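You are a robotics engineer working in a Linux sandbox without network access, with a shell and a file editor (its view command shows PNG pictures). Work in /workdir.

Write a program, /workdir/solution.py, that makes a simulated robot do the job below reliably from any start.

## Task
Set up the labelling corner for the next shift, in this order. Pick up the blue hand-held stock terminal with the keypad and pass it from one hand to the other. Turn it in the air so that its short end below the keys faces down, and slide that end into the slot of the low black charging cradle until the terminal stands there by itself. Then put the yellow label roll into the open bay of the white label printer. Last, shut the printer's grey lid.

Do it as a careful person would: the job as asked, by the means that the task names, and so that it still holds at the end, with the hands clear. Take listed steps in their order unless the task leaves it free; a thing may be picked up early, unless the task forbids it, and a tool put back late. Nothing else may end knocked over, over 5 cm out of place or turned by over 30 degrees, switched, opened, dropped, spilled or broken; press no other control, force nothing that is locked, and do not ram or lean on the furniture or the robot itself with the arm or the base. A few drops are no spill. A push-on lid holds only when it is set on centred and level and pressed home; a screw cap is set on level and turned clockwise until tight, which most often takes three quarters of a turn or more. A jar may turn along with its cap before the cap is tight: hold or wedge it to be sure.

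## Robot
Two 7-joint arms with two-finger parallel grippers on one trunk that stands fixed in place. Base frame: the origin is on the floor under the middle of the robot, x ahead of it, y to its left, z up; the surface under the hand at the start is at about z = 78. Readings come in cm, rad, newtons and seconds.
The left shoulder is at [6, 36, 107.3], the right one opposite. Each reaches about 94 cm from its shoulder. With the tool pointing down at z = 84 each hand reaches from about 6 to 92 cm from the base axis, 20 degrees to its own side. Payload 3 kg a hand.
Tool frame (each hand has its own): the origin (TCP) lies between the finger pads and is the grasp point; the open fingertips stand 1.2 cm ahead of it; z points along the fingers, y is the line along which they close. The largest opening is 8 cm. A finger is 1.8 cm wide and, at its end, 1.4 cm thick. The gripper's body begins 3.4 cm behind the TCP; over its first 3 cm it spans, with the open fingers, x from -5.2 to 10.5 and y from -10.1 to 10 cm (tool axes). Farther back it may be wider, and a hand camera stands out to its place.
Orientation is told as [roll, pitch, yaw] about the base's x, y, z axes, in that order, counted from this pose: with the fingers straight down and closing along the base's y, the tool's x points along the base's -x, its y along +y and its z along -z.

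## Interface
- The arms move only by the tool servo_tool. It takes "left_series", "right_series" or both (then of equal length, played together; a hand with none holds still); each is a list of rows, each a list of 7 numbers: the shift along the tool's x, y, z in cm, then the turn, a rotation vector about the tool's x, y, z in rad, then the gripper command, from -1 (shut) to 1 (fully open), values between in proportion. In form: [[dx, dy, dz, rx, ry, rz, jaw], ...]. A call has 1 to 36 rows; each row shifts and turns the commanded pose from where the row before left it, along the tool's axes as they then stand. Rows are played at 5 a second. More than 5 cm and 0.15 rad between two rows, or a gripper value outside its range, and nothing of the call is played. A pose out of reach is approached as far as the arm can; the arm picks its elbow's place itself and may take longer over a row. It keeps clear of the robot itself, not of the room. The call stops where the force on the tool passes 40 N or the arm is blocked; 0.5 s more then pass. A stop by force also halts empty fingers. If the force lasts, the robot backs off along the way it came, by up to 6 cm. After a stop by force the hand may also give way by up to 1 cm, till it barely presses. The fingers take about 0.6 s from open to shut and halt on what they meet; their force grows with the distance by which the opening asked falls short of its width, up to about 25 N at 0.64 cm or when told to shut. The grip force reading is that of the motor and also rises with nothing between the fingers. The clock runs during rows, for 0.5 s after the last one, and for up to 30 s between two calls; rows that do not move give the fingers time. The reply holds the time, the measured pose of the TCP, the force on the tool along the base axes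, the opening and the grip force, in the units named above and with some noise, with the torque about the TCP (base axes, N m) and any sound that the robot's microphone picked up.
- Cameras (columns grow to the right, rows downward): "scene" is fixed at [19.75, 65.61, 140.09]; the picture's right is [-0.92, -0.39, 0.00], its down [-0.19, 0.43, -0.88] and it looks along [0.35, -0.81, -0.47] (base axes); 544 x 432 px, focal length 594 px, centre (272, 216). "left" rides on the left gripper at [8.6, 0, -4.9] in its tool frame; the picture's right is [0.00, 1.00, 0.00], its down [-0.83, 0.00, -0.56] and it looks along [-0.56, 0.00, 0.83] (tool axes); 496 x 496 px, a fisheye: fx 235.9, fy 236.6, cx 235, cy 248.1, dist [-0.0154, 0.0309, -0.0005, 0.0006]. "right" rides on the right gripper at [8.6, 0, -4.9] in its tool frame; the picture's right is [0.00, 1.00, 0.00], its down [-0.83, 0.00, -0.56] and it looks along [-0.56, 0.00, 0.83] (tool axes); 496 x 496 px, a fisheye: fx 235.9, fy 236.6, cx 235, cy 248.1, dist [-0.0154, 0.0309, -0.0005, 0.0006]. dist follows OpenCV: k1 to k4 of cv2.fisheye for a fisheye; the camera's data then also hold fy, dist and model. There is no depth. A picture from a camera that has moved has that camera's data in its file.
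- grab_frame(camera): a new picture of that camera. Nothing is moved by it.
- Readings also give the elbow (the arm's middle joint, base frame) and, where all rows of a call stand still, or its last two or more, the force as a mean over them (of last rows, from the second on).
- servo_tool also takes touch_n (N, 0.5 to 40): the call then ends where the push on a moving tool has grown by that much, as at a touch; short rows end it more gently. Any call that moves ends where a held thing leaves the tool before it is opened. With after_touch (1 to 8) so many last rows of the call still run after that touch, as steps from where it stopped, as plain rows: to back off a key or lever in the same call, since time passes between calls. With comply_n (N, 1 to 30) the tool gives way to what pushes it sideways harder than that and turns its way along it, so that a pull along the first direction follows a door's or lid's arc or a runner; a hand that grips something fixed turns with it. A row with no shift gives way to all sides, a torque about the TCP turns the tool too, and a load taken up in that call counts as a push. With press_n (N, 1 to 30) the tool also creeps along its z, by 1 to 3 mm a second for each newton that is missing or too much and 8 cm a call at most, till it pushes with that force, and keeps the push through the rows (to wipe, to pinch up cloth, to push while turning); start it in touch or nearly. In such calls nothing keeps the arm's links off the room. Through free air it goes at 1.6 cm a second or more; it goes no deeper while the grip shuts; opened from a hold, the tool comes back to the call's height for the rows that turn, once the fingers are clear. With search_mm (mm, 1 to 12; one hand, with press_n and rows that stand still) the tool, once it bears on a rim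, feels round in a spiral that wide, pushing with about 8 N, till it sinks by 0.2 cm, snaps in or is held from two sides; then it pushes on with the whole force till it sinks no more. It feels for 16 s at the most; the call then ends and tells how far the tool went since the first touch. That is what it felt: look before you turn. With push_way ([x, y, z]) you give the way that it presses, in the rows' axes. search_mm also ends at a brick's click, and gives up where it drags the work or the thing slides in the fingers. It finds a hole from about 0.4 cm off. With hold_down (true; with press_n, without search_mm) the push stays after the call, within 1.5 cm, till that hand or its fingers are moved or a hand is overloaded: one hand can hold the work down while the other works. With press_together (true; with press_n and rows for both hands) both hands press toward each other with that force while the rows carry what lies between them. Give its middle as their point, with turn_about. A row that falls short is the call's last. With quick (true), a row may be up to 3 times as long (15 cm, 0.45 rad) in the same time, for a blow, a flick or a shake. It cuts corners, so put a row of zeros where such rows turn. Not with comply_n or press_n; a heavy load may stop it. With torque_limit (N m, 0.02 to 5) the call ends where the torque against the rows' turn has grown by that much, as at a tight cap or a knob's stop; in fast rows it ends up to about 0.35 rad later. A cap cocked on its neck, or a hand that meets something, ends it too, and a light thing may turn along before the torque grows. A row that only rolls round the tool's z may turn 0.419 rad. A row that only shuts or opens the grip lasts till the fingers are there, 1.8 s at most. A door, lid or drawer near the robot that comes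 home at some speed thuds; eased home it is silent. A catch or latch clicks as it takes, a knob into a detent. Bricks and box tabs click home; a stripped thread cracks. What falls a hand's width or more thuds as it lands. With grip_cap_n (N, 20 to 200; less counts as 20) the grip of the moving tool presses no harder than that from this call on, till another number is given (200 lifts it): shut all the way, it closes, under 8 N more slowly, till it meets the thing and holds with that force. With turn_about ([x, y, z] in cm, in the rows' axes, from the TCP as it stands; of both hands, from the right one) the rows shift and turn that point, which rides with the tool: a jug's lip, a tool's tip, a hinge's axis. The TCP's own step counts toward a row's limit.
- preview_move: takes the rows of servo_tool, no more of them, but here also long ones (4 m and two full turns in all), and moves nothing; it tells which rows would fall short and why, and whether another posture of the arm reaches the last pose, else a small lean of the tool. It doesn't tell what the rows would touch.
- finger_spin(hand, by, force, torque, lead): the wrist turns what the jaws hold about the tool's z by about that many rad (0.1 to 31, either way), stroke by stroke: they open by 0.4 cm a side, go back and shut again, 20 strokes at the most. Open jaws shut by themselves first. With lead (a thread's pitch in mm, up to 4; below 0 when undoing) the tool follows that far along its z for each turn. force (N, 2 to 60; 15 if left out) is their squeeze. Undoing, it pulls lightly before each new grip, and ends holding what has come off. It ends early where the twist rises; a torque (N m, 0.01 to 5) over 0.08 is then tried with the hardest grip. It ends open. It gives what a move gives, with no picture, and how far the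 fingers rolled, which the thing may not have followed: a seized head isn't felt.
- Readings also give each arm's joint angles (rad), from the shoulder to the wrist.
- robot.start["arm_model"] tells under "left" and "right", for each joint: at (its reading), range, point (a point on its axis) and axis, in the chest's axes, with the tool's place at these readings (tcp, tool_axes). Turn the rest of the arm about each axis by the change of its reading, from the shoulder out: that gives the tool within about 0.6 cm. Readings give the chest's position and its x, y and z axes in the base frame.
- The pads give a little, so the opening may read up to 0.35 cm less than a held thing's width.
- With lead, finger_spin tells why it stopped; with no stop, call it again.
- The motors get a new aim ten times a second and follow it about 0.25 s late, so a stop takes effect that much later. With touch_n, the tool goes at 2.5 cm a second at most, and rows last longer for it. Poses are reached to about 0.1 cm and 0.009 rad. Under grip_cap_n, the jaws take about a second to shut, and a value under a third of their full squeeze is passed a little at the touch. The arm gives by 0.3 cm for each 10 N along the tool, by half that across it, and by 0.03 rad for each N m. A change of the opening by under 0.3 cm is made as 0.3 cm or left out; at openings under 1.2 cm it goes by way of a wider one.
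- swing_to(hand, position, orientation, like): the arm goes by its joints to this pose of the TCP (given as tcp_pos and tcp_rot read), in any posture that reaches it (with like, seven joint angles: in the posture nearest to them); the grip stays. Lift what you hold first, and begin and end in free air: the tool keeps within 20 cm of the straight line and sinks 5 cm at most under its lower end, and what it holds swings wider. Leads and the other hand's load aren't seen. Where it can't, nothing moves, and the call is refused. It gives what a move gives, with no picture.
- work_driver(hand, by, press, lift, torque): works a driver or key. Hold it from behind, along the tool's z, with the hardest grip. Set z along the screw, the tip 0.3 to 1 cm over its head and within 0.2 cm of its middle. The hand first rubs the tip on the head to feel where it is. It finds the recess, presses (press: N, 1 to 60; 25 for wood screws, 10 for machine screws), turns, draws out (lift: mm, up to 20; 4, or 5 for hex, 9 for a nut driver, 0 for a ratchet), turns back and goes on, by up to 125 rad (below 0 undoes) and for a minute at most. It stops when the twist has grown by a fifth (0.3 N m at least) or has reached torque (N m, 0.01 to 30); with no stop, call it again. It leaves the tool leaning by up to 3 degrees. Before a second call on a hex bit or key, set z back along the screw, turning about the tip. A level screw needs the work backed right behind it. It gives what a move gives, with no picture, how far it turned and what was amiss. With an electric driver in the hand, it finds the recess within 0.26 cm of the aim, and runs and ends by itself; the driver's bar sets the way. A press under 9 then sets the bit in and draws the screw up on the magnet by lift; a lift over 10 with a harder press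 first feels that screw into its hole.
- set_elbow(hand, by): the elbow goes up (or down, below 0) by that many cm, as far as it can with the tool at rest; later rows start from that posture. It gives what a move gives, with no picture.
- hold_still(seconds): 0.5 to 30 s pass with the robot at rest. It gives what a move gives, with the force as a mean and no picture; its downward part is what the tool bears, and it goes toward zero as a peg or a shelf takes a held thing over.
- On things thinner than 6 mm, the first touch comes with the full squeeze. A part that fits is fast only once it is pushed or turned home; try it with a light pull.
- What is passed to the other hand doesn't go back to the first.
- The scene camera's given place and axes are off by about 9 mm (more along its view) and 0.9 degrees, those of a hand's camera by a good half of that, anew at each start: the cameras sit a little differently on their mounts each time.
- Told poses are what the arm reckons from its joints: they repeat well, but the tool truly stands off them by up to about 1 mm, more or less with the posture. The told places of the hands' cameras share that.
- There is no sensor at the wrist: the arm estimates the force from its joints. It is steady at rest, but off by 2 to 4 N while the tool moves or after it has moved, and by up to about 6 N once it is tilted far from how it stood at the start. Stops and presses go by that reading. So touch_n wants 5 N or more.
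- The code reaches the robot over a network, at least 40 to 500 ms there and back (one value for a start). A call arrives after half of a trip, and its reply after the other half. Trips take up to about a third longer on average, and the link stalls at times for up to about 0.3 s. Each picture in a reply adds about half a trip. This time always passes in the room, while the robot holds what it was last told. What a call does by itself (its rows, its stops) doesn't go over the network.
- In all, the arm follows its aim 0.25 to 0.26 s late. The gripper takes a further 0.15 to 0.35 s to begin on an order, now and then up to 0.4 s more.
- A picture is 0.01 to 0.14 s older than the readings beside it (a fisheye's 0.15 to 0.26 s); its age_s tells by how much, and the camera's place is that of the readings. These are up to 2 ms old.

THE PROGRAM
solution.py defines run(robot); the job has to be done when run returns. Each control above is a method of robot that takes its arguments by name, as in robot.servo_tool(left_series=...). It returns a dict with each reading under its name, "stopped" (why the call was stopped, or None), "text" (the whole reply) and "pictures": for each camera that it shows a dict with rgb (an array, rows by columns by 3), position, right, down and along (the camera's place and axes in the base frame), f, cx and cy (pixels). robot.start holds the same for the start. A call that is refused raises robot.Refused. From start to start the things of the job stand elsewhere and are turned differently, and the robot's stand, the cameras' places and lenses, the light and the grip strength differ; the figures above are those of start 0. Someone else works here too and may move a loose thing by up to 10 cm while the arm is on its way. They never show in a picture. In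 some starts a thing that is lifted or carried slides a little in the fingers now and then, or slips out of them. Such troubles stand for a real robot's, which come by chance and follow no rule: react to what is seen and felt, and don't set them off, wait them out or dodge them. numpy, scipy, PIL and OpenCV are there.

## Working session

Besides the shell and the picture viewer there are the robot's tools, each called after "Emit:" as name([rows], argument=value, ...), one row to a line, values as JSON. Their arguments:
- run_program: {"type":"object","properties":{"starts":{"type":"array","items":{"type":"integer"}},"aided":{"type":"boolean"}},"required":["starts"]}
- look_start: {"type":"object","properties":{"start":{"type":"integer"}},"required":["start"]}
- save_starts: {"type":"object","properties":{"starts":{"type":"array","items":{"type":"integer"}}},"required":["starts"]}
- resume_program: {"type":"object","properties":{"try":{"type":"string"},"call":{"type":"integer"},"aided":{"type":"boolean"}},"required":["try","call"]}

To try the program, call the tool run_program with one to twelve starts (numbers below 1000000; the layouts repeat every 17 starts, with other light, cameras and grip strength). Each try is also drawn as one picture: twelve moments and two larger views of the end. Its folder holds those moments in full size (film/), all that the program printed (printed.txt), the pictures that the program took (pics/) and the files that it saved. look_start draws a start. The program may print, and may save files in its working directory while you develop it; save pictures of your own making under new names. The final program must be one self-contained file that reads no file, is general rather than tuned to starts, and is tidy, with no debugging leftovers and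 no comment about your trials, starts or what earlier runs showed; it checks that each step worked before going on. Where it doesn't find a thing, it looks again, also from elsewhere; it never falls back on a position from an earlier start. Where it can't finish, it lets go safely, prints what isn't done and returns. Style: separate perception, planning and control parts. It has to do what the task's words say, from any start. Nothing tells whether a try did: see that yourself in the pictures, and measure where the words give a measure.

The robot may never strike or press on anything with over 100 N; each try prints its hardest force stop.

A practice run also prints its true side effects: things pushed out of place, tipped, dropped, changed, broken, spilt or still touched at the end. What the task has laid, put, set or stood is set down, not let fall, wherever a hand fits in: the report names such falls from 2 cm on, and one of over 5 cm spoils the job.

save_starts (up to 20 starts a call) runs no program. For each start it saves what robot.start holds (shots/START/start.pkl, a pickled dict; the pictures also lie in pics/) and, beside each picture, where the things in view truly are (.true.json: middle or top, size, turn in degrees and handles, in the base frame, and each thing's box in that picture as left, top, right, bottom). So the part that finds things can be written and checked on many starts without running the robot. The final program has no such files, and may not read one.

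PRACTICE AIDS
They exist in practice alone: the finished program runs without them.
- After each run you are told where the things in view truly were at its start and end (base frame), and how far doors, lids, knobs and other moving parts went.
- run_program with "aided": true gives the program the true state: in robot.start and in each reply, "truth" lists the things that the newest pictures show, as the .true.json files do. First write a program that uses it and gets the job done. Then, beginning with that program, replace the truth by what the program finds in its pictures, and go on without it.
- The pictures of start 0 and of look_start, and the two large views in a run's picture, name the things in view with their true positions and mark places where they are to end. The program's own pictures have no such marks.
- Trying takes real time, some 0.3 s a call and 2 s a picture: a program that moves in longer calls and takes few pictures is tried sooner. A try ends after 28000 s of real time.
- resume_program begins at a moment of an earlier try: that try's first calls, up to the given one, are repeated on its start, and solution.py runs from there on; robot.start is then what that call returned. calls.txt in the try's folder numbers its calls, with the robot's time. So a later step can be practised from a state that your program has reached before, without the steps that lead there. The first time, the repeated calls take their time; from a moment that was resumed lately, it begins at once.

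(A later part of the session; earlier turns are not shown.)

```bash
cd /workdir; grep -v "TRUE label\|seed\|flip\|propped\|accept\|preview" runs/025_start96/trace.txt | grep -B12 -A8 "INJECT" | cut -c1-170; echo; for r in runs/025_*; do grep -A3 INJECT $r/trace.txt | grep INJECT | cut -d' ' -f1,4- | while read n s a b; do k=${n#\#}; if [ "$a" = terminal ]; then t=$(grep "^#$((k+3)) .*TRUE stock" $r/trace.txt | cut -d' ' -f9-); else t=$(grep "^#$((k+3)) .*TRUE label" $r/trace.txt | cut -d' ' -f9-); fi; echo "${r#*start} $s $a $b -> $t"; done; done
```

```text
#56 t96 play right 4 <41.99 -3.79 87.94|0.1 -5.0 89.8>  err [-0.02  0.05 -0.09] w 8.00 F [ 2.  -0.1  1.4]  
#57 t98    TRUE stock terminal [42.0, -0.2, 88.9] -1.00 64
#57 t98 play right 4 <41.99 -4.47 95.82|0.1 -5.2 90.0>  err [-0.06  0.01  0.08] w 8.00 F [ 1.  -0.2 -2.1]  
#58 t101    TRUE stock terminal [42.0, -0.1, 89.0] -1.00 64
#58 t101 play right 12 <40.00 -43.00 112.00|0.0 0.0 20.0>  err [-0.01  0.01  0.03] w 8.00 F [ 2.  -0.2  0.2]  
#59 t101    TRUE stock terminal [42.0, -0.1, 89.0] -1.00 64
#60 t106    TRUE stock terminal [53.1, 14.9, 89.3] -90.00 0
#60 t106 play left 19 <52.97 15.00 94.45|0.0 -0.0 -90.0>  err [ 0.12 -0.03  0.05] w 2.40 F [ 0.3 -0.6 -2.1]  
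#61 t107    TRUE stock terminal [53.1, 14.9, 89.3] -90.00 0
#62 t107    TRUE stock terminal [53.1, 14.9, 89.3] -90.00 0
#63 t109    TRUE stock terminal [62.6, 33.5, 55.6] 89.00 168
#64 t112    TRUE stock terminal [42.5, 31.1, 1.2] -55.00 90
#64 t112 INJECT left terminal <59.38 14.91 94.47|0.1 -0.2 -89.9>
#64 t112 PRINT Setback: the terminal slipped out of the left hand; trying again.
#65 t112    TRUE stock terminal [42.5, 31.1, 1.2] -55.00 90
#66 t113    TRUE stock terminal [42.5, 31.1, 1.2] -55.00 90
#66 t113 play left 2 <61.39 14.92 98.43|0.4 -0.1 -90.2>  err [-0.    0.02  0.04] w 0.00 F [ 0.1  0.7 -0.2]  
#67 t114    TRUE stock terminal [42.5, 31.1, 1.2] -55.00 90
#67 t114 play left 4 <61.39 14.94 109.00|0.4 -0.1 -90.2>  err [ 0.04 -0.11 -0.06] w 0.00 F [-0.3 -0.6 -0.7]  
#68 t114    TRUE stock terminal [42.5, 31.1, 1.2] -55.00 90
#69 t117    TRUE stock terminal [42.5, 31.1, 1.2] -55.00 90

107 right terminal <41.28 0.60 86.75|4.9 11.1 32.8> -> [45.3, 2.0, 79.2] -56.00 90
107 right terminal <42.62 -0.97 86.46|3.2 -13.7 63.9> -> [42.8, 2.7, 79.2] -33.00 90
107 right label roll <35.11 2.75 87.87|-0.1 -0.1 -0.1> -> [33.7, 3.6, 81.1] 9.00 0
87 right terminal <43.52 2.79 86.34|1.3 -1.3 5.2> -> [45.2, 2.6, 79.2] -75.00 90
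87 right terminal <42.15 -0.96 88.60|1.2 -23.3 84.2> -> [42.6, 0.6, 79.2] -22.00 90
87 right terminal <41.69 -1.94 85.57|1.1 -8.4 75.2> -> [42.6, 1.2, 79.2] -27.00 90
88 right terminal <40.33 2.87 86.97|5.1 -14.8 51.7> -> [40.9, 4.0, 79.2] -46.00 90
88 right terminal <39.66 3.18 85.21|1.9 -4.9 53.2> -> [40.4, 4.4, 79.2] -47.00 90
88 left terminal <41.20 9.99 91.85|-52.5 -8.9 -18.1> -> [41.7, 3.6, 79.2] 0.00 90
91 right terminal <42.26 -0.43 88.40|3.2 -21.3 73.1> -> [42.6, 2.2, 79.2] -37.00 90
91 right label roll <29.60 -4.34 87.90|0.0 -0.1 -0.0> -> [28.2, -4.8, 81.1] -98.00 0
92 right terminal <43.59 2.86 86.40|5.4 -11.8 41.1> -> [45.2, 3.4, 79.2] -56.00 90
92 right terminal <40.27 2.74 87.22|3.1 -16.2 68.6> -> [40.2, 4.4, 79.2] -29.00 90
92 right terminal <39.15 3.14 85.54|1.1 -6.7 69.0> -> [39.6, 5.0, 79.2] -34.00 90
92 right label roll <46.82 -7.22 87.84|-0.2 0.1 -0.2> -> [47.1, -7.2, 81.1] -57.00 0
94 left terminal <51.24 13.35 93.87|-8.8 -7.1 -76.9> -> [44.0, 0.6, 79.3] -36.00 90
96 left terminal <59.38 14.91 94.47|0.1 -0.2 -89.9> -> [42.5, 31.1, 1.2] -55.00 90
98 left terminal <56.21 18.32 94.07|-5.7 -4.9 -81.2> -> [51.0, 9.8, 79.4] -12.00 90
98 left terminal <55.20 15.21 91.54|20.7 -26.2 -37.8> -> [57.9, 16.5, 79.3] 60.00 90
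98 left terminal <73.28 19.95 96.45|-0.0 -52.2 0.1> -> [64.0, 19.6, 79.2] 96.00 90
```

```bash
cd /workdir && cat build.sh && ./build.sh final && wc -l solution.py && awk 'length>120' solution.py | wc -l && grep -n "trace\|truth\|aided" solution.py | head; python -m pyflakes solution.py 2>&1 | head
```

```text
#!/bin/bash
# build.sh dev [extra] | final
cd /workdir
if [ "$1" = final ]; then cat src/[a-z]_*.py | grep -v '^ *trace(' > solution.py
else cat src/[a-z]_*.py $2 dev/shim.py > solution.py; fi
python -c "import solution" && wc -l solution.py
1886 solution.py
1886 solution.py
0
python3.13: No module named pyflakes
```

```bash
cd /workdir && cat src/h_job.py
```

```text
# ======================================================================================
# Control: the job
# ======================================================================================

ATTEMPTS = 6


class Impasse(Exception):
    """The job can't be carried on."""


class Job:
    """The right hand picks things up and shuts the lid; the left one takes over and docks the terminal."""

    def __init__(self, robot):
        self.world = World()
        self.left, self.right = (Hand(robot, side, self.world.last_places) for side in HANDS)
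        self.left.partner, self.right.partner = self.right, self.left
        self.failed_grips = []
        self.passed = self.latched = False

    # ---- Getting about and looking ---------------------------------------------------

    def way(self, hand, goal):
        return clear_way(self.world, hand.side, hand.pose, goal, hand.points)

    def travel(self, hand, goal):
        hand.go(*self.way(hand, goal))

    def park(self, hand):
        if not hand.pose.near(PARKING[hand.side], 2.0, 0.2):
            self.travel(hand, PARKING[hand.side])

    def make_room_for(self, hand):
        self.park(hand.partner)

    def look_from(self, hand, pose):
        """A view from the pose, or from as near to it as the hand gets."""
        with suppress(Shortfall):
            self.travel(hand, within_reach(hand.side, pose))
        return hand.look()

    def locate(self, hand, shape):
        """Looks for a thing that is lost, first where it last was, then from one place after the other."""
        self.make_room_for(hand)
        near, views = self.world.last_places.get(shape), []
        for pose in ([] if near is None else lookouts_over(near)) + LOOKOUTS[hand.side]:
            views.append(self.look_from(hand, pose))
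            if len(views) > 1 and self.world.find(shape, views[-2:]):
                return
        raise Impasse(f"the {shape.name} isn't to be found where it can be taken or used")

    def check_load(self, hand, witness=None):
        """Looks how the held thing lies in the fingers now, and gives the views."""
        views = [hand.look()] + ([witness.look()] if witness else [])
        if witness or not hand.sees_load_edge_on:
            hand.held = pose_in_hand(hand.load, views, hand.held, self.world.solids([hand.load]))
        return views

    def survey(self):
        views = []
        for hand in (self.left, self.right):
            self.make_room_for(hand)
            hand.set_opening(FULL_OPENING)
            own = [self.look_from(hand, pose) for pose in LOOKOUTS[hand.side][:FIRST_LOOKS[hand.side]]]
            seat_camera(own)
            views += own
        for shape in self.world.take_stock(views):
            self.locate(self.left if shape is CRADLE else self.right, shape)
        self.world.map_clutter(views + [self.look_from(self.left, PARKING["left"])])

    # ---- Picking up and laying down --------------------------------------------------

    def get_ready(self, hand, shape):
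        self.make_room_for(hand)
        hand.set_opening(FULL_OPENING)
        if shape not in self.world.poses:
            self.locate(hand, shape)

    def choose_grip(self, hand, shape, grips, suits=lambda held: True):
        """The best grip within reach that suits what comes next and hasn't failed before, or None."""
        pose = self.world.poses[shape]
        untried = [grip for grip in grips
                   if not any((pose @ grip.tool).near(tool, 0.9, 0.2) for tool in self.failed_grips)]
        for grip in ranked_grips(self.world, hand.side, shape, untried)[:20]:
            tool = pose @ grip.tool
            if hand.can_reach(*self.way(hand, backed_off(tool, 10.0)), tool) and suits(grip.tool.inverse()):
                return grip
        return None

    def stays_put(self, shape, view):
        """Whether a view taken on the way to a thing shows it where the grip was planned for."""
        planned = self.world.poses[shape]
        if not self.world.find(shape, [view]):
            self.world.lose(shape)
        elif planned.near(self.world.poses[shape], 1.0, 0.12):
            return True
        print(f"The {shape.name} isn't where it was; planning anew.")
        return False

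    def descend_on(self, hand, shape, grip):
        """Brings the open fingers round a thing, looking twice on the way, and tells whether they got there."""
        self.travel(hand, backed_off(self.world.poses[shape] @ grip.tool, 10.0))
        for start, end in ((10.0, 3.5), (3.3, 0.0)):
            view = hand.look()
            if not self.stays_put(shape, view):
                return False
            if end:
                self.world.review(ROLL if shape is TERMINAL else PRINTER, view)
            tool = self.world.poses[shape] @ grip.tool
            goal = backed_off(tool, end)
            if hand.feel(backed_off(tool, start), goal) and not hand.pose.near(goal, 0.5, 0.05):
                print(f"The {hand.side} hand met something on its way to the {shape.name}.")
                self.failed_grips.append(tool)
                return False
        return True

    def pick(self, hand, shape, grip):
        """One attempt to take a resting thing and lift it clear."""
        if grip is None:
            if not self.failed_grips:
                raise Impasse(f"the {shape.name} lies where the {hand.side} hand can't take it")
            self.failed_grips.clear()
            return
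        lift_end = backed_off(self.world.poses[shape] @ grip.tool, 10.0)
        if self.descend_on(hand, shape, grip):
            if hand.take(shape, grip.tool.inverse(), grip.width):
                self.check_load(hand)
                if hand.held.near(grip.tool.inverse(), 1.0, 0.15):
                    self.world.lose(shape)
                    hand.rise(4.5)
                    return
            print(f"The {hand.side} hand got no proper hold of the {shape.name}.")
            self.failed_grips.append(hand.pose)
            hand.set_opening(FULL_OPENING)
        hand.go(lift_end, pace=STEADY)

    def lay_down(self, hand, suits=lambda lying: True):
        """Lays the held thing on bare counter, if it can be in a pose that suits what comes next."""
        shape, held = hand.load, hand.held
        places = laying_places(self.world, hand.side, shape, held)[:40]
        for lying in chain(filter(suits, places), places):
            tool = lying @ held.inverse()
            way = self.way(hand, tool.shifted(3 * Z))
            if hand.can_reach(*way, tool):
                hand.go(*way)
                hand.feel(tool.shifted(-1.0 * Z), pace=CREEP, touch=6.0)
                hand.set_opening(FULL_OPENING)
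                self.world.poses[shape] = lying
                hand.rise(10.0, STEADY)
                return
        raise Impasse(f"there is no place to lay the {shape.name} down")

    # ---- The terminal ----------------------------------------------------------------

    def tell_ends_apart(self, hand):
        """The terminal's back is plain, so its contacts have to show which end is which."""
        self.world.settle_ends(self.look_from(hand, lookout_at_end(self.world, hand.side, hand.mount.told)))

    def draw_terminal_out(self, hand):
        """Draws the terminal away from what leaves no room for a grip, and tells whether that could be tried."""
        rest = self.choose_grip(hand, TERMINAL, FINGER_RESTS)
        if rest is None:
            return False
        hand.set_opening(0.0)
        if self.descend_on(hand, TERMINAL, rest):
            shift = way_into_the_open(self.world, rest)
            self.world.lose(TERMINAL)
            hand.feel(hand.pose.shifted(-1.2 * Z), pace=CREEP, touch=6.0)
            hand.wipe(7.0, shift)
        hand.rise(10.0, STEADY)
        return True

    def hold_terminal(self, hand, grips, plan_for):
        """Gets the terminal into a grip for which there is a plan, and gives that plan.

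        Where it lies badly for such a grip, it is first taken anyhow and laid in the open.
        """
        awkward = []

        def handy(lying):
            return (not any(lying.near(pose, 3.0, 0.3) for pose in awkward)
                    and ranked_grips(self.world.supposing(TERMINAL, lying), hand.side, TERMINAL, grips))

        for _ in range(ATTEMPTS):
            if hand.load:
                plan = plan_for(hand.held)
                if plan:
                    return plan
                print("This grip on the terminal won't do; laying it down to take it anew.")
                self.lay_down(hand, handy)
            self.get_ready(hand, TERMINAL)
            rise, _, facing = self.world.poses[TERMINAL].R[2]
            if facing < 0.7 and abs(rise) < 0.7:
                self.tell_ends_apart(hand)
            grip = self.choose_grip(hand, TERMINAL, grips, plan_for)
            if grip is None:
                awkward.append(self.world.poses[TERMINAL])
                grip = self.choose_grip(hand, TERMINAL, ANY_GRIPS)
            if grip or not self.draw_terminal_out(hand):
                self.pick(hand, TERMINAL, grip)
        raise Impasse(f"the {hand.side} hand gets no proper hold of the terminal")

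    def offer_terminal(self):
        """Holds the terminal out where the left hand can take it, and gives that hand's grip."""
        giver = self.right
        for terminal, grip in self.hold_terminal(giver, PASSING_GRIPS, lambda held: meetings(self.world, held))[:20]:
            way, tool = self.way(giver, terminal @ giver.held.inverse()), terminal @ grip.tool
            if giver.can_reach(*way):
                giver.go(*way)
                if self.left.can_reach(*self.way(self.left, drawn_back(tool, 9.0)), tool):
                    return grip
        self.lay_down(giver)
        raise Setback("the hands found no place to meet")

    def pass_terminal(self):
        giver, taker = self.right, self.left
        self.make_room_for(giver)
        taker.set_opening(5.4)
        grip = self.offer_terminal()

        def short_of_grip(distance):
            return drawn_back(giver.pose @ giver.held @ grip.tool, distance)

        self.check_load(giver)
        self.travel(taker, short_of_grip(9.0))
        self.check_load(giver)
        taker.go(short_of_grip(4.6))
        self.check_load(giver)
        taker.feel(short_of_grip(4.4), short_of_grip(0.0))
        in_place = taker.pose.near(short_of_grip(0.0), 1.0, 0.1)
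        if not (in_place and taker.take(TERMINAL, grip.tool.inverse(), grip.width)):
            taker.set_opening(5.4)
            taker.go(drawn_back(taker.pose, 8.0))
            self.make_room_for(giver)
            self.lay_down(giver)
            raise Setback("the left hand missed the terminal")
        self.passed = True
        giver.set_opening(FULL_OPENING)
        giver.go(drawn_back(giver.pose, 8.0), pace=STEADY)

    def seat_within_reach(self, held):
        for seat in SEATS:
            stops = docking_stops(self.world, seat, held)
            if room_to_dock(self.world, seat, held) and self.left.can_reach(
                    *turning_stops("left", self.left.pose, stops.far), *stops[1:]):
                return seat
        return None

    def bring_terminal_to_cradle(self):
        """Turns the terminal upright, carries it to the cradle, and gives the seat that it is meant for."""
        hand, world = self.left, self.world
        self.make_room_for(hand)
        for _ in range(ATTEMPTS):
            seat, planned = self.hold_terminal(hand, DOCKING_GRIPS, self.seat_within_reach), world.poses[CRADLE]
            self.travel(hand, docking_stops(world, seat, hand.held).far)
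            views = self.check_load(hand)
            if hand.sees_load_edge_on and not world.find(CRADLE, views):
                world.lose(CRADLE)
                raise Setback("the cradle isn't where it was")
            if planned.near(world.poses[CRADLE], 2.0, 0.2):
                stops = docking_stops(world, seat, hand.held)
                hand.go(stops.low, stops.before)
                return seat
        raise Impasse("the left hand can't bring the terminal to the cradle")

    def slide_terminal_in(self, seat):
        hand, world, witness = self.left, self.world, None
        watch = watching_pose(world)
        if hand.sees_load_edge_on and self.right.can_reach(*self.way(self.right, watch)):
            witness = self.right
            self.travel(witness, watch)

        def stops_after_a_look():
            views = self.check_load(hand, witness)
            in_front = placed(TERMINAL, hand.pose @ hand.held)
            if witness and not any(world.accept(world.refit(CRADLE, some, in_front), 1.0)
                                   for some in (views, views[:1], views[1:])):
                raise Setback("the cradle isn't where it was")
            return docking_stops(world, seat, hand.held)

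        for attempt in range(4):
            *_, before, over, _ = stops_after_a_look()
            hand.feel(before, over.shifted(0.2 * (before.p - over.p)))
            *_, before, over, seated = stops_after_a_look()
            hand.feel(hand.pose.at_height(max(hand.pose.p[2], over.p[2])), over, seated.shifted(-0.8 * Z), pace=GENTLE)
            if attempt > 0 and not hand.pose.near(seated, 0.6, 0.1):
                hand.press(10.0, search_mm=6.0, push_way=[float(part) for part in -Z @ hand.pose.R])
            self.check_load(hand, witness)
            if (hand.pose @ hand.held).near(world.poses[CRADLE] @ seat, 0.7, 0.12):
                return
            print("The terminal didn't go down into the slot; lining it up again.")
            hand.go(hand.pose.at_height(before.p[2]), before, pace=SLOW)
        raise Impasse("the terminal doesn't go into the slot")

    def dock_terminal(self):
        hand = self.left
        if CRADLE not in self.world.poses:
            self.locate(self.right, CRADLE)
        if not self.passed:
            self.pass_terminal()
        elif not hand.load and self.world.near_cradle(TERMINAL) and self.docked():
            return
        self.slide_terminal_in(self.bring_terminal_to_cradle())
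        hand.set_opening(min(hand.opening + 2.8, FULL_OPENING))
        hand.go(drawn_back(hand.pose, 6.0), pace=SLOW)
        hand.rise(4.0)
        if not self.docked():
            raise Setback("the terminal doesn't stand in the cradle")

    def docked(self):
        """Looks whether the terminal stands in the cradle, if need be from a second place."""
        if self.right.pose.near(watching_pose(self.world), 3.0, 0.2):
            if self.world.terminal_is_docked([self.right.look()]):
                return True
        self.make_room_for(self.left)
        for pose in (self.world.poses[CRADLE] @ station((-16, 0, 28), 0, -17), LOOKOUTS["left"][0]):
            view = self.look_from(self.left, pose)
            if self.world.terminal_is_docked([view]):
                return True
            self.world.find(CRADLE, [view])
        return False

    # ---- The roll and the lid --------------------------------------------------------

    def hold_roll(self):
        """Gives the hand that holds the roll: the right one, unless only the left one can take it."""
        for _ in range(ATTEMPTS):
            for hand in (self.right, self.left):
                if hand.load:
                    return hand
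            self.get_ready(self.right, ROLL)
            grips = roll_grips(self.world.poses[ROLL], self.world.poses[PRINTER].yaw)
            for hand in (self.right, self.left):
                grip = self.choose_grip(hand, ROLL, grips)
                if grip:
                    self.get_ready(hand, ROLL)
                    break
            self.pick(hand, ROLL, grip)
        raise Impasse("neither hand gets a proper hold of the roll")

    def lower_roll(self, hand):
        world = self.world
        for short_by in (0.5, 1.1):
            low, before, over, bottom = loading_stops(world, hand.held, short_by)
            if hand.can_reach(*turning_stops(hand.side, hand.pose, before), over, bottom):
                break
        self.travel(hand, low if hand.pose.p[2] < before.p[2] - 1.0 else before)
        hand.go(before, over)
        world.find(PRINTER, self.check_load(hand))
        _, before, over, bottom = loading_stops(world, hand.held, short_by)
        hand.go(over)
        rim = world.poses[PRINTER].p[2] + BAY_RIM
        hand.feel(bottom.at_height(rim + 1.0))
        hand.feel(bottom.shifted(-0.3 * Z), pace=CREEP, touch=6.0)
        if hand.pose.p[2] > rim - 0.3:
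            hand.go(over, pace=SLOW)
            hand.go(before)
            raise Setback("the roll didn't go down into the bay")
        hand.rise(0.4, CREEP)
        hand.set_opening(hand.opening + 0.4)
        hand.go(hand.pose.at_height(over.p[2]), pace=SLOW)

    def loaded(self):
        self.make_room_for(self.right)
        printer = self.world.poses[PRINTER]
        return any(self.world.roll_is_in_bay([self.look_from(self.right, printer @ pose)])
                   for pose in (station((0, 0, 19)), station((-1, 0, 26), 0, -12)))

    def load_roll(self):
        lost = ROLL not in self.world.poses and not (self.right.load or self.left.load)
        if lost and self.world.over_printer(self.world.last_places[ROLL]) and self.loaded():
            return
        self.lower_roll(self.hold_roll())
        if not self.loaded():
            raise Setback("the roll isn't in the bay")

    def shut_lid(self):
        hand, printer = self.right, self.world.poses[PRINTER]
        hand.set_opening(0.0)
        for stroke in lid_strokes(printer, hand.side):
            if hand.can_reach(*self.way(hand, stroke[0]), *stroke[1:]):
                break
        else:
            raise Impasse("the lid is out of reach")
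        self.travel(hand, stroke[0])
        hand.feel(stroke[1])
        hand.heard_click = self.latched
        hand.feel(*stroke[2:], touch=20.0)
        axes = printer.R @ TOOL_DOWN
        hand.go(lid_contact(printer, 0.15, 10.6, 1.2, 0.0, axes), pace=SLOW)
        hand.feel(lid_contact(printer, 0.0, 10.6, -0.6, 0.0, axes), pace=CREEP)
        for force in (14.0, 22.0, 30.0):
            if not hand.heard_click:
                hand.press(force)
        if not hand.heard_click:
            hand.feel(hand.pose.shifted(-1.5 * Z), pace=CREEP, touch=None)
        self.latched = hand.heard_click
        hand.rise(6.0, SLOW)
        hand.set_opening(FULL_OPENING)
        view = self.look_from(hand, printer @ station((-12, 0, 24), 0, -6))
        if not (self.world.lid_looks_shut([view]) and self.latched):
            raise Setback("the lid hasn't latched")
        self.world.lid_angle = 0.0

    # ---- Seeing it through -----------------------------------------------------------

    def persist(self, step):
        """Repeats a step after setbacks; a slip is no sign of a bad plan, so it counts for less."""
        patience = ATTEMPTS
        while True:
            try:
                return step()
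            except Setback as setback:
                patience -= 0.25 if isinstance(setback, Slip) else 1.0
                if patience <= 0:
                    raise Impasse(str(setback)) from None
                print(f"Setback: {setback}; trying again.")
                self.withdraw()
                self.untangle()

    def withdraw(self):
        """Takes the empty hands out of the way of whatever has come down."""
        for hand in (self.right, self.left):
            if hand.load:
                continue
            with suppress(Setback):
                if hand.pose.p[2] < COUNTER_Z + 24:
                    hand.go(drawn_back(hand.pose, 4.0), pace=STEADY)
                hand.go(within_reach(hand.side, hand.pose.at_height(max(hand.pose.p[2], COUNTER_Z + 31))))
                if hand.can_reach(*self.way(hand, PARKING[hand.side])):
                    self.park(hand)

    def untangle(self):
        for hand in (self.right, self.left):
            free = not hand.load and hand.pose.p[2] > COUNTER_Z + 26
            if free and (hand.tangled or not hand.pose.near(PARKING[hand.side], 2.0, 0.2)):
                with suppress(Setback):
                    hand.unwind(PARKING[hand.side])

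    def leave_safely(self):
        """Lays whatever is still held on bare counter, or else on what is below it, and takes the hands away."""
        for hand in (self.left, self.right):
            if hand.load:
                self.withdraw()
                with suppress(Setback, Impasse):
                    self.lay_down(hand)
            if hand.load:
                with suppress(Setback):
                    hand.feel(hand.pose.at_height(COUNTER_Z + FINGERTIP), touch=6.0)
                    hand.set_opening(FULL_OPENING)
        self.withdraw()


def run(robot):
    job = Job(robot)
    steps = [("looking over the counter", job.survey), ("docking the terminal", job.dock_terminal),
             ("loading the roll", job.load_roll), ("shutting the lid", job.shut_lid)]
    try:
        while steps:
            job.persist(steps[0][1])
            steps.pop(0)
        print("Done: the terminal stands in its cradle, the roll is in the printer and the lid is shut.")
    except Impasse as impasse:
        print(f"Stopped because {impasse}. Not done: {', '.join(name for name, _ in steps)}.")
    finally:
        job.leave_safely()
```

```bash
cd /workdir && cat src/f_plan.py
```

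```text
# ======================================================================================
# Planning
# ======================================================================================

MARGIN = 2.5
# The tool's turn about the vertical, from the arm's heading, in the middle of the wrist's range.
WRIST_MIDDLE = {"left": -np.pi / 4, "right": np.pi / 4}


def station(position, yaw=0.0, pitch=0.0, roll=0.0):
    return Pose(position, tool_axes(*np.radians([yaw, pitch, roll])))


# Poses high over the counter from which a hand's camera overlooks it, and where a hand waits.
LOOKOUTS = {
    "left": [station((52, 24, 108), -15, -8), station((62, 22, 104), -70, 5), station((58, 9, 104), 0, 10, -20),
             station((42, 12, 106), 0, 20), station((48, 0, 106), -30, 10)],
    "right": [station((44, -20, 108), 0, 22), station((57, -24, 106), 0, -3), station((52, -14, 104), 60, 15),
              station((57, -2, 104), -25, 5), station((38, 2, 104), 20, 15), station((38, -32, 106), 0, 10)]}
FIRST_LOOKS = {"left": 3, "right": 4}
PARKING = {"left": station((44, 42, 112), -20), "right": station((40, -43, 112), 20)}

# A way to take a thing: the tool's pose in the thing's frame, the thing's width between the
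# fingers, and how much less it is liked than the best one.
Grip = namedtuple("Grip", "tool width dislike")
Docking = namedtuple("Docking", "far low before over seated")


def cheapest_first(options):
    """From pairs of a cost and an option, the options in the order of their costs."""
    return [option for _, option in sorted(options, key=lambda pair: pair[0])]


def box_points(low, high, gap=1.7):
    ticks = [np.linspace(a, b, int(np.ceil(abs(b - a) / gap)) + 1) for a, b in zip(low, high)]
    return np.stack(np.meshgrid(*ticks), -1).reshape(-1, 3)


def hand_points(opening, load=None, held=None):
    """Points all over a hand and what it holds, in the tool's frame."""
    parts = [box_points((-3.2, -10.2, -9.0), (3.2, 10.2, -3.4)), box_points((-5.2, -2.5, -9.0), (10.5, 2.5, -3.4)),
             box_points((-6.0, -6.0, -24.0), (6.0, 6.0, -12.0), 3.0)]
    for side in (-1, 1):
        parts += [box_points((-0.9, side * opening / 2, -1.0), (0.9, side * (opening / 2 + 1.4), FINGERTIP)),
                  box_points((-1.0, side * opening / 2, -3.4), (1.0, side * (opening / 2 + 2.6), -2.0))]
    if load:
        parts.append(held @ body_points(load))
    return np.concatenate(parts)


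def body_points(shape):
    half = TERMINAL_HALF if shape is TERMINAL else np.array([2.7, 2.7, ROLL_HALF])
    return box_points(-half, half)


def between(start, end, step, swing):
    """Poses from start (left out) to end, at most `step` cm and `swing` rad apart."""
    rotvec = rotvec_of(end.R @ start.R.T)
    count = max(1, int(np.ceil(max(np.linalg.norm(end.p - start.p) / step, np.linalg.norm(rotvec) / swing))))
    return [Pose(start.p + part * (end.p - start.p), turn(part * rotvec) @ start.R)
            for part in np.arange(1, count + 1) / count]


def crowding(world, poses, points, without=()):
    """0 where the points keep their margin from everything at all these poses, else more."""
    cloud = np.concatenate([pose @ points for pose in poses])
    into_counter = max(0.0, COUNTER_Z + 0.15 - cloud[:, 2].min())
    return (np.clip(MARGIN - world.gaps(cloud, without), 0.0, None) ** 2).sum() + 100 * into_counter


def remoteness(x, y):
    """The cost of working away from the spot before the robot where both hands are at ease."""
    return 0.04 * np.hypot(x - 42.0, y)


def arm_span(side, pose):
    """How far the wrist is from the shoulder with the tool at this pose."""
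    way = pose @ [0.0, 0.0, -WRIST_BEHIND] - SHOULDERS[side]
    along = way @ pose.R[:, 2]
    return np.hypot(along, np.linalg.norm(way - along * pose.R[:, 2]) - WRIST_BESIDE)


def within_reach(side, pose):
    """The pose, shifted level if it would leave the arm all but stretched or folded."""
    span = arm_span(side, pose)
    lack = np.clip(span, ARM_FOLDED + 3.0, ARM_STRETCHED - 1.0) - span
    return pose.shifted(1.15 * lack * unit((pose.p - SHOULDERS[side]) * [1, 1, 0]))


def easiest_yaw(side, pose):
    return heading(pose.p - SHOULDERS[side]) + WRIST_MIDDLE[side]


def wrist_yaw(side, pose):
    """The tool's turn about the vertical, counted so that it doesn't jump within the wrist's range."""
    _, _, sine, cosine = Rotation.from_matrix(pose.R @ TOOL_DOWN).as_quat()
    return wrapped(2 * np.arctan2(sine, cosine), easiest_yaw(side, pose) - np.pi)


def arm_strain(side, pose):
    """0 where the arm is at ease; from 1 on it would be stretched, folded or wrung too far."""
    span, twist = arm_span(side, pose), abs(wrist_yaw(side, pose) - easiest_yaw(side, pose))
    return max(0.0, 1 - (ARM_STRETCHED - span) / 1.5, 1 - (span - ARM_FOLDED) / 4.0, (twist - 1.9) / 0.7)


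def turning_stops(side, start, end):
    """The stops on the way to `end` that keep a wide turn within the wrist's range."""
    swing = wrist_yaw(side, end) - wrist_yaw(side, start)
    count = int(np.ceil(abs(swing) / 1.9))
    parts = np.arange(1, count) / count
    return [Pose(start.p + part * (end.p - start.p), turn(part * swing * Z) @ start.R) for part in parts] + [end]


def clear_way(world, side, start, end, points):
    """Stops that lead from start to end, rising as little as keeps the hand off everything."""
    ways = []
    for rise in (0.0, 2.0, 4.0, 7.0, 10.0, 14.0, 19.0, 25.0):
        height = min(start.p[2], end.p[2]) + rise
        first, last = (within_reach(side, pose.at_height(height)) if height > pose.p[2] else pose
                       for pose in (start, end))
        stops = [first] + turning_stops(side, first, last)
        crossing = [pose for a, b in zip(stops, stops[1:]) for pose in between(a, b, 2.5, 0.2)]
        cost = crowding(world, crossing, points)
        ways.append((cost + 0.08 * rise, stops + [end]))
        if cost == 0:
            break
    return cheapest_first(ways)[0]


def lookouts_over(point):
    x, y = np.clip(point[:2], (36, -30), (66, 22))
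    return [station((x - 2, y - 4, COUNTER_Z + 25), 10, 6), station((x + 2, y + 4, COUNTER_Z + 25), -10, 6)]


def lookout_at_end(world, side, camera):
    """Puts a hand's camera a little way out from that end of the terminal which shows best."""
    found = []
    for way in (world.poses[TERMINAL], world.poses[TERMINAL].flipped(Z)):
        x, y, _ = way @ [-TERMINAL_HALF[0] - 12.0, 0.0, 0.0]
        lookout = within_reach(side, station((max(x + 7.5, 28.0), y, COUNTER_Z + 23), 0, 10))
        found.append((-world.plainness_of_foot(way, (lookout @ camera).p), lookout))
    return cheapest_first(found)[0]


def drawn_back(tool, distance):
    """The tool's pose moved back along its fingers."""
    return tool.shifted(-distance * tool.R[:, 2])


def backed_off(tool, distance):
    """The tool's pose raised as steeply as it can be without sweeping the fingers sideways."""
    closing = tool.R[:, 1]
    return tool.shifted(distance * unit(Z - closing[2] * closing))


def terminal_grips(places, leans, camera_sides=(-X,)):
    """Grips from every side of the terminal, in its frame; those on its faces keep off the keys."""
    grips = []
    for up, camera_side, rise in product((Z, -Z, Y, -Y), camera_sides, (0.0, 0.2, 0.5)):
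        width, top = (2 * TERMINAL_HALF[1], 0.5) if up[2] else (2 * TERMINAL_HALF[2], 1.8)
        axes = np.column_stack([camera_side, np.cross(camera_side, up), -up])
        for (i, along), (j, lean) in product(enumerate(places), enumerate(leans)):
            if up[2] or not KEYPAD[0] < along < KEYPAD[1]:
                tool = Pose(along * X + (top + rise) * up, axes @ turn(np.radians(lean) * Y))
                grips.append(Grip(tool, width, 0.3 * (i + j) + 2 * rise))
    return grips


def leaves_screen_end_free(tool, to_spare=0.0):
    """Whether a hand at this pose in the terminal's frame leaves room for the other one."""
    points = tool @ hand_points(FULL_OPENING)
    foremost = points[np.linalg.norm(points[:, 1:], axis=1) < 13.0, 0].max()
    return tool.p[0] < -0.5 - 0.5 * to_spare and foremost < 8.3 - to_spare


# The first hand leaves the screen end free, the second one takes that end and so leaves the foot free.
PASSING_GRIPS = [grip for grip in terminal_grips((-1.2, -2.5, -4.0, -5.8), (0, 12, 20))
                 if leaves_screen_end_free(grip.tool, 1.3)]
TAKING_GRIPS = [Grip(Pose((TERMINAL_HALF[0] - 2.6) * X, np.column_stack([side * Y, -side * Z, -X])),
                     2 * TERMINAL_HALF[2], 1.0 - side) for side in (1, -1)]
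DOCKING_GRIPS = terminal_grips((4.6, 5.5), (38, 30, 20, 55, 70)) + TAKING_GRIPS
ANY_GRIPS = terminal_grips((0.0, 2.5, -2.5, 4.6, -4.6, 6.0, -6.0), (0, 20, 38, -12), (-X, X))
# Shut fingertips just over the screen, or over the back behind it.
FINGER_RESTS = [Grip(Pose(R=face) @ Pose([4.4, 0.0, TERMINAL_HALF[2] + FINGERTIP + 0.5], tool_axes(yaw)), 0.0, 0.0)
                for face, yaw in product((np.eye(3), turn(np.pi * X)), ALL_YAWS[::2])]


def roll_grips(pose, liked_yaw):
    """Shallow grips, because the fingers reach only a little way into the bay.

    Close to the shoulder the hand has to lean outwards.
    """
    core = pose.R[:, 2] * np.sign(pose.R[2, 2] or 1.0)
    if core[2] > 0.7:
        up = core
        ways = [(yaw, 0.6, 0.8 * abs(wrapped(yaw - liked_yaw))) for yaw in ALL_YAWS]
    else:
        up = unit(Z - core[2] * core)
        ways = [(heading(core) + quarters * np.pi / 2, depth, dislike)
                for quarters, depth, dislike in ((1, 0.9, 0), (3, 0.9, 0), (0, 2.3, 3), (2, 2.3, 3))]
    grips = []
    for (yaw, depth, dislike), lean in product(ways, (0.0, 0.17, 0.26, 0.35)):
        tool = Pose(pose.p + (ROLL_HALF - depth) * up, tipping(Z, up) @ tool_axes(yaw, lean))
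        grips.append(Grip(pose.inverse() @ tool, 2 * ROLL_RADIUS, dislike + 10 * lean))
    return grips


def ranked_grips(world, side, shape, grips):
    """The grips that the hand has room and reach for, the roomiest and best liked first."""
    points = hand_points(FULL_OPENING)
    found = []
    for grip in grips:
        tool = world.poses[shape] @ grip.tool
        if tool.R[2, 2] > -0.3 or abs(tool.R[2, 1]) > 0.75:
            continue
        descent = [backed_off(tool, distance) for distance in (0, 3, 6, 10)]
        strain = max(arm_strain(side, pose) for pose in descent)
        if strain < 1 and world.has_room(np.concatenate([pose @ points for pose in descent])):
            found.append((grip.dislike + 3 * strain + crowding(world, descent, points, [shape]), grip))
    return cheapest_first(found)


def way_into_the_open(world, rest):
    """The shift along the counter that takes the terminal, and the hand on it, farthest from other things."""
    pose = world.poses[TERMINAL].shifted(0.5 * Z)
    points = np.concatenate([body_points(TERMINAL), rest.tool @ hand_points(0.0)])
    found = []
    for yaw in ALL_YAWS[::2]:
        path = between(pose, pose.shifted(turn(yaw * Z) @ (7.0 * X)), 2.0, 1.0)
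        cost = sum(crowding(world, [step], points, [TERMINAL]) for step in path)
        found.append((cost + 5 * remoteness(*path[-1].p[:2]), path[-1].p - pose.p))
    return cheapest_first(found)[0]


def meetings(world, held):
    """Where to pass the terminal, low over bare counter: its pose and the left hand's grip, the best first."""
    if not leaves_screen_end_free(held.inverse()):
        return []
    giver_points, taker_points = hand_points(FULL_OPENING, TERMINAL, held), hand_points(FULL_OPENING)
    found = []
    for x, y, height, quarters, grip in product((42, 38, 46, 34), (0, 4, -4, 8, -8), (11, 16), range(4), TAKING_GRIPS):
        axes = turn(np.radians(25) * X) @ turn(np.pi / 2 * Z) @ turn(quarters * np.pi / 2 * X)
        terminal = Pose((x, y, COUNTER_Z + height), axes)
        giver, taker = terminal @ held.inverse(), terminal @ grip.tool
        strain = max(arm_strain("right", giver), arm_strain("left", taker))
        if giver.R[2, 2] > -0.3 or strain >= 1:
            continue
        below = Pose((x, y, COUNTER_Z + 2), turn(np.pi / 2 * Z))
        cost = (crowding(world, [giver], giver_points) + crowding(world, [taker, drawn_back(taker, 7.0)], taker_points)
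                + 0.3 * crowding(world, [below], body_points(TERMINAL)))
        found.append((cost + grip.dislike + 3 * strain + remoteness(x, y) + 0.2 * height, (terminal, grip)))
    return cheapest_first(found)


def docking_stops(world, seat, held):
    """The tool's poses on the upright terminal's way into the slot; it stays low as long as it can."""
    cradle = world.poses[CRADLE]
    seated, ahead = cradle @ seat @ held.inverse(), cradle.R[:, 0]
    over = seated.shifted((SLOT_MOUTH - SLOT_FLOOR + 1.0) * Z)
    return Docking(far=seated.shifted(1.8 * Z - 22 * ahead), low=seated.shifted(1.8 * Z - 9.5 * ahead),
                   before=over.shifted(1.2 * Z - 4.5 * ahead), over=over, seated=seated)


def room_to_dock(world, seat, held):
    """Whether the hand stays above the terminal, and off everything else, as it lets go."""
    seated = docking_stops(world, seat, held).seated
    at_ease = seated.R[2, 2] < -0.2 and arm_strain("left", seated) < 1
    return at_ease and world.has_room(seated @ hand_points(FULL_OPENING), [TERMINAL])


def watching_pose(world):
    """Where the right hand's camera sees the cradle, and the face of a terminal in it or over it."""
    return world.poses[CRADLE] @ station((-19, -12, 26), 32, -28)


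def loading_stops(world, held, short_by):
    """Tool poses: low before the printer, higher there, over the bay, and with the roll on the bay's floor."""
    printer = world.poses[PRINTER]
    axes = printer.R @ TOOL_DOWN
    core = np.abs(held.R[:, 2]).clip(0, 1)
    length, _, height = ROLL_HALF * core + ROLL_RADIUS * np.sqrt(1 - core ** 2)
    middle = -min(short_by, BAY_HALF - length - 0.35)
    down = Pose(printer @ [middle, 0.0, BAY_FLOOR + height] - axes @ held.p, axes)
    over = down.shifted((BAY_RIM - BAY_FLOOR + 1.8) * Z)
    ahead = printer.R[:, 0]
    return [down.shifted(-23 * ahead + 2.5 * Z), over.shifted(-17 * ahead), over, down]


def lid_contact(printer, angle, radius, off, across, axes):
    """The tool's pose with its fingertips `off` above the lid's outer face."""
    return Pose(lid_pose(printer, angle) @ [-radius, across, off] - FINGERTIP * axes[:, 2], axes)


def lid_strokes(printer, side):
    """Ways to hook shut fingers behind the open lid and draw it down, the plainest first."""
    own_side = 1 if side == "left" else -1
    for pitch, yaw, across in ((-25, 0, 0), (-30, 15, 2), (-38, 20, 3), (-45, 25, 3)):
        def stop(angle, off):
            part = min(1.0, angle / np.radians(70))
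            axes = printer.R @ tool_axes(*np.radians([-own_side * yaw * part, pitch * part]))
            return lid_contact(printer, angle, 10.2, off, own_side * across * part, axes)
        behind = stop(LID_OPEN, 2.8)
        yield [behind.shifted(4.5 * Z), behind] + [stop(np.radians(a), 1.5) for a in (90, 70, 50, 30, 10)]


def laying_places(world, side, shape, held):
    """Poses in which a held thing can be laid on bare counter, the roomiest and handiest first."""
    flat = flattened(shape, Pose(R=TOOL_DOWN @ held.R))
    points = hand_points(FULL_OPENING, shape, held)
    surroundings = box_points((-10.0, -10.0, COUNTER_Z + 3.0), (10.0, 10.0, COUNTER_Z + 3.0))
    found = []
    for x, y, yaw in product((42, 37, 47), (4, 0, -4, 8, -8), ALL_YAWS[::4]):
        lying = Pose((x, y, 0.0), turn(yaw * Z)) @ flat
        tool, next_grip = lying @ held.inverse(), Pose(lying.p, tool_axes(lying.yaw))
        cost = crowding(world, [tool.shifted(0.5 * Z)], points) + 0.5 * crowding(world, [Pose((x, y, 0))], surroundings)
        found.append((cost + 8 * arm_strain(side, tool) + 5 * arm_strain(side, next_grip)
                      + 0.2 * abs(wrist_yaw(side, next_grip)) + remoteness(x, y), lying))
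    return cheapest_first(found)
```

```bash
cd /workdir && cat src/g_hand.py
```

```text
# ======================================================================================
# Control: one hand
# ======================================================================================

# The longest shift and turn of a row.
BRISK, STEADY, SLOW, GENTLE, CREEP = (3.5, 0.13), (2.2, 0.1), (0.8, 0.06), (0.5, 0.04), (0.25, 0.03)
MOST_ROWS = 36
LIGHT_TOUCH = 8.0


class Setback(Exception):
    """Something went wrong that another attempt may mend."""


class Slip(Setback):
    """A thing has left the fingers."""


class Shortfall(Setback):
    """An arm couldn't reach as far as it was told to."""


class Hand:
    """Moves one arm, takes its pictures and keeps track of what it holds."""

    def __init__(self, robot, side, last_places):
        self.robot, self.side, self.reply, self.last_places = robot, side, robot.start, last_places
        self.mount = Mount(robot.start["pictures"][side], self.pose)
        self.asked_opening = FULL_OPENING
        self.partner = self.load = self.held = self.load_width = None
        self.heard_click = False
        self.easy_posture = list(robot.start[f"{side}_joint angles"])

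    @property
    def pose(self):
        roll, pitch, yaw = self.reply[f"{self.side}_tcp_rot"]
        return Pose(self.reply[f"{self.side}_tcp_pos"], tool_axes(yaw, pitch, roll))

    @property
    def opening(self):
        return self.reply[f"{self.side}_grip_width"]

    @property
    def points(self):
        return hand_points(self.opening, self.load, self.held)

    @property
    def tangled(self):
        return np.abs(np.subtract(self.reply[f"{self.side}_joint angles"], self.easy_posture)).max() > 1.2

    @property
    def sees_load_edge_on(self):
        return self.load is TERMINAL and abs(self.held.R[1, 2]) > 0.7

    def _rows(self, poses):
        jaw = 2 * self.asked_opening / FULL_OPENING - 1
        return [[*map(float, a.twist_to(b)), float(jaw)] for a, b in zip([self.pose] + poses, poses)]

    def _note(self, reply):
        """Takes in a reply, which tells of both hands."""
        self.reply = self.partner.reply = reply
        self.heard_click |= "click" in str(reply.get("heard"))
        for hand in (self, self.partner):
            if hand.load:
                self.last_places[hand.load] = hand.pose.p
                if hand.opening < hand.load_width - 0.8:
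                    lost, hand.load = hand.load, None
                    raise Slip(f"the {lost.name} slipped out of the {hand.side} hand")

    def _play(self, poses, **options):
        """Plays one call and tells whether it ran to its end."""
        try:
            reply = self.robot.servo_tool(**{f"{self.side}_series": self._rows(poses)}, **options)
        except self.robot.Refused as refusal:
            raise Setback(f"a move of the {self.side} hand was refused ({refusal})") from None
        trace("play", self.side, len(poses), poses[-1], options, reply)
        self._note(reply)
        return not reply["stopped"]

    def can_reach(self, *stops):
        poses = [pose for a, b in zip([self.pose, *stops], stops) for pose in between(a, b, 25.0, 1.0)]
        try:
            reply = self.robot.preview_move(**{f"{self.side}_series": self._rows(poses)})
        except self.robot.Refused:
            return False
        trace("preview", self.side, stops[-1], reply["text"])
        return "fall short" not in reply["text"]

    def feel(self, *stops, pace=SLOW, touch=LIGHT_TOUCH):
        """Moves through the stops until something is touched, and tells whether it was."""
        poses = [pose for a, b in zip([self.pose, *stops], stops) if not a.near(b, 0.03, 0.003)
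                 for pose in between(a, b, *pace)]
        options = {"touch_n": touch} if touch else {}
        for first in range(0, len(poses), MOST_ROWS):
            if not self.pose.near(poses[first], pace[0] + 1.2, pace[1] + 0.018):
                poses.insert(first, between(self.pose, poses[first], *pace)[0])
            if not self._play(poses[first:first + MOST_ROWS], **options):
                return True
            if not self.pose.near(poses[first:first + MOST_ROWS][-1], 2.0, 0.15):
                raise Shortfall(f"the {self.side} hand fell short of where it should go")
        return False

    def go(self, *stops, pace=None):
        """Moves through free air to the last stop."""
        pace = pace or (STEADY if self.load else BRISK)
        stopped = self.feel(*stops, pace=pace, touch=None)
        if not stopped and self.pose.near(stops[-1], 2.0, 0.15) and not self.pose.near(stops[-1], 0.2, 0.015):
            stopped = self.feel(stops[-1], pace=pace, touch=None)
        if stopped:
            raise Setback(f"the {self.side} hand was stopped on its way")
        if not self.pose.near(stops[-1], 1.0, 0.06):
            raise Shortfall(f"the {self.side} hand didn't get where it should")

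    def unwind(self, goal):
        """Swings the arm to the goal by its joints, into a posture like the one that it began with."""
        orientation = Rotation.from_matrix(goal.R @ TOOL_DOWN).as_euler("xyz")
        with suppress(self.robot.Refused):
            self._note(self.robot.swing_to(hand=self.side, position=goal.p.tolist(),
                                           orientation=orientation.tolist(), like=self.easy_posture))
            trace("swing", self.side, self.pose, np.array(self.reply[f"{self.side}_joint angles"]))

    def rise(self, by, pace=None):
        self.go(self.pose.shifted(by * Z), pace=pace)

    def press(self, force, **options):
        self._play([self.pose] * 6, press_n=force, **options)

    def wipe(self, force, shift):
        self._play([self.pose] * 3 + between(self.pose, self.pose.shifted(shift), *GENTLE), press_n=force)

    def set_opening(self, opening):
        """Opens or shuts the fingers; a stop halts them, so the order may have to be given again."""
        self.load, self.asked_opening = None, opening
        for _ in range(3):
            if abs(self.opening - opening) < 0.1 or self._play([self.pose] * 4):
                return

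    def take(self, shape, held, width):
        """Shuts the fingers, the last bit from close by, and tells whether they hold something of that width."""
        self.set_opening(width + 0.4)
        self.set_opening(0.0)
        if abs(self.opening - width) > 0.45 or self.reply[f"{self.side}_grasp_force"] < 8.0:
            return False
        self.load, self.held, self.load_width = shape, held, self.opening
        return True

    def look(self, pause=0.5):
        self._note(self.robot.hold_still(seconds=pause))
        picture = self.robot.grab_frame(camera=self.side)["pictures"][self.side]
        return View(picture, self.mount, self.pose, self.opening)
```

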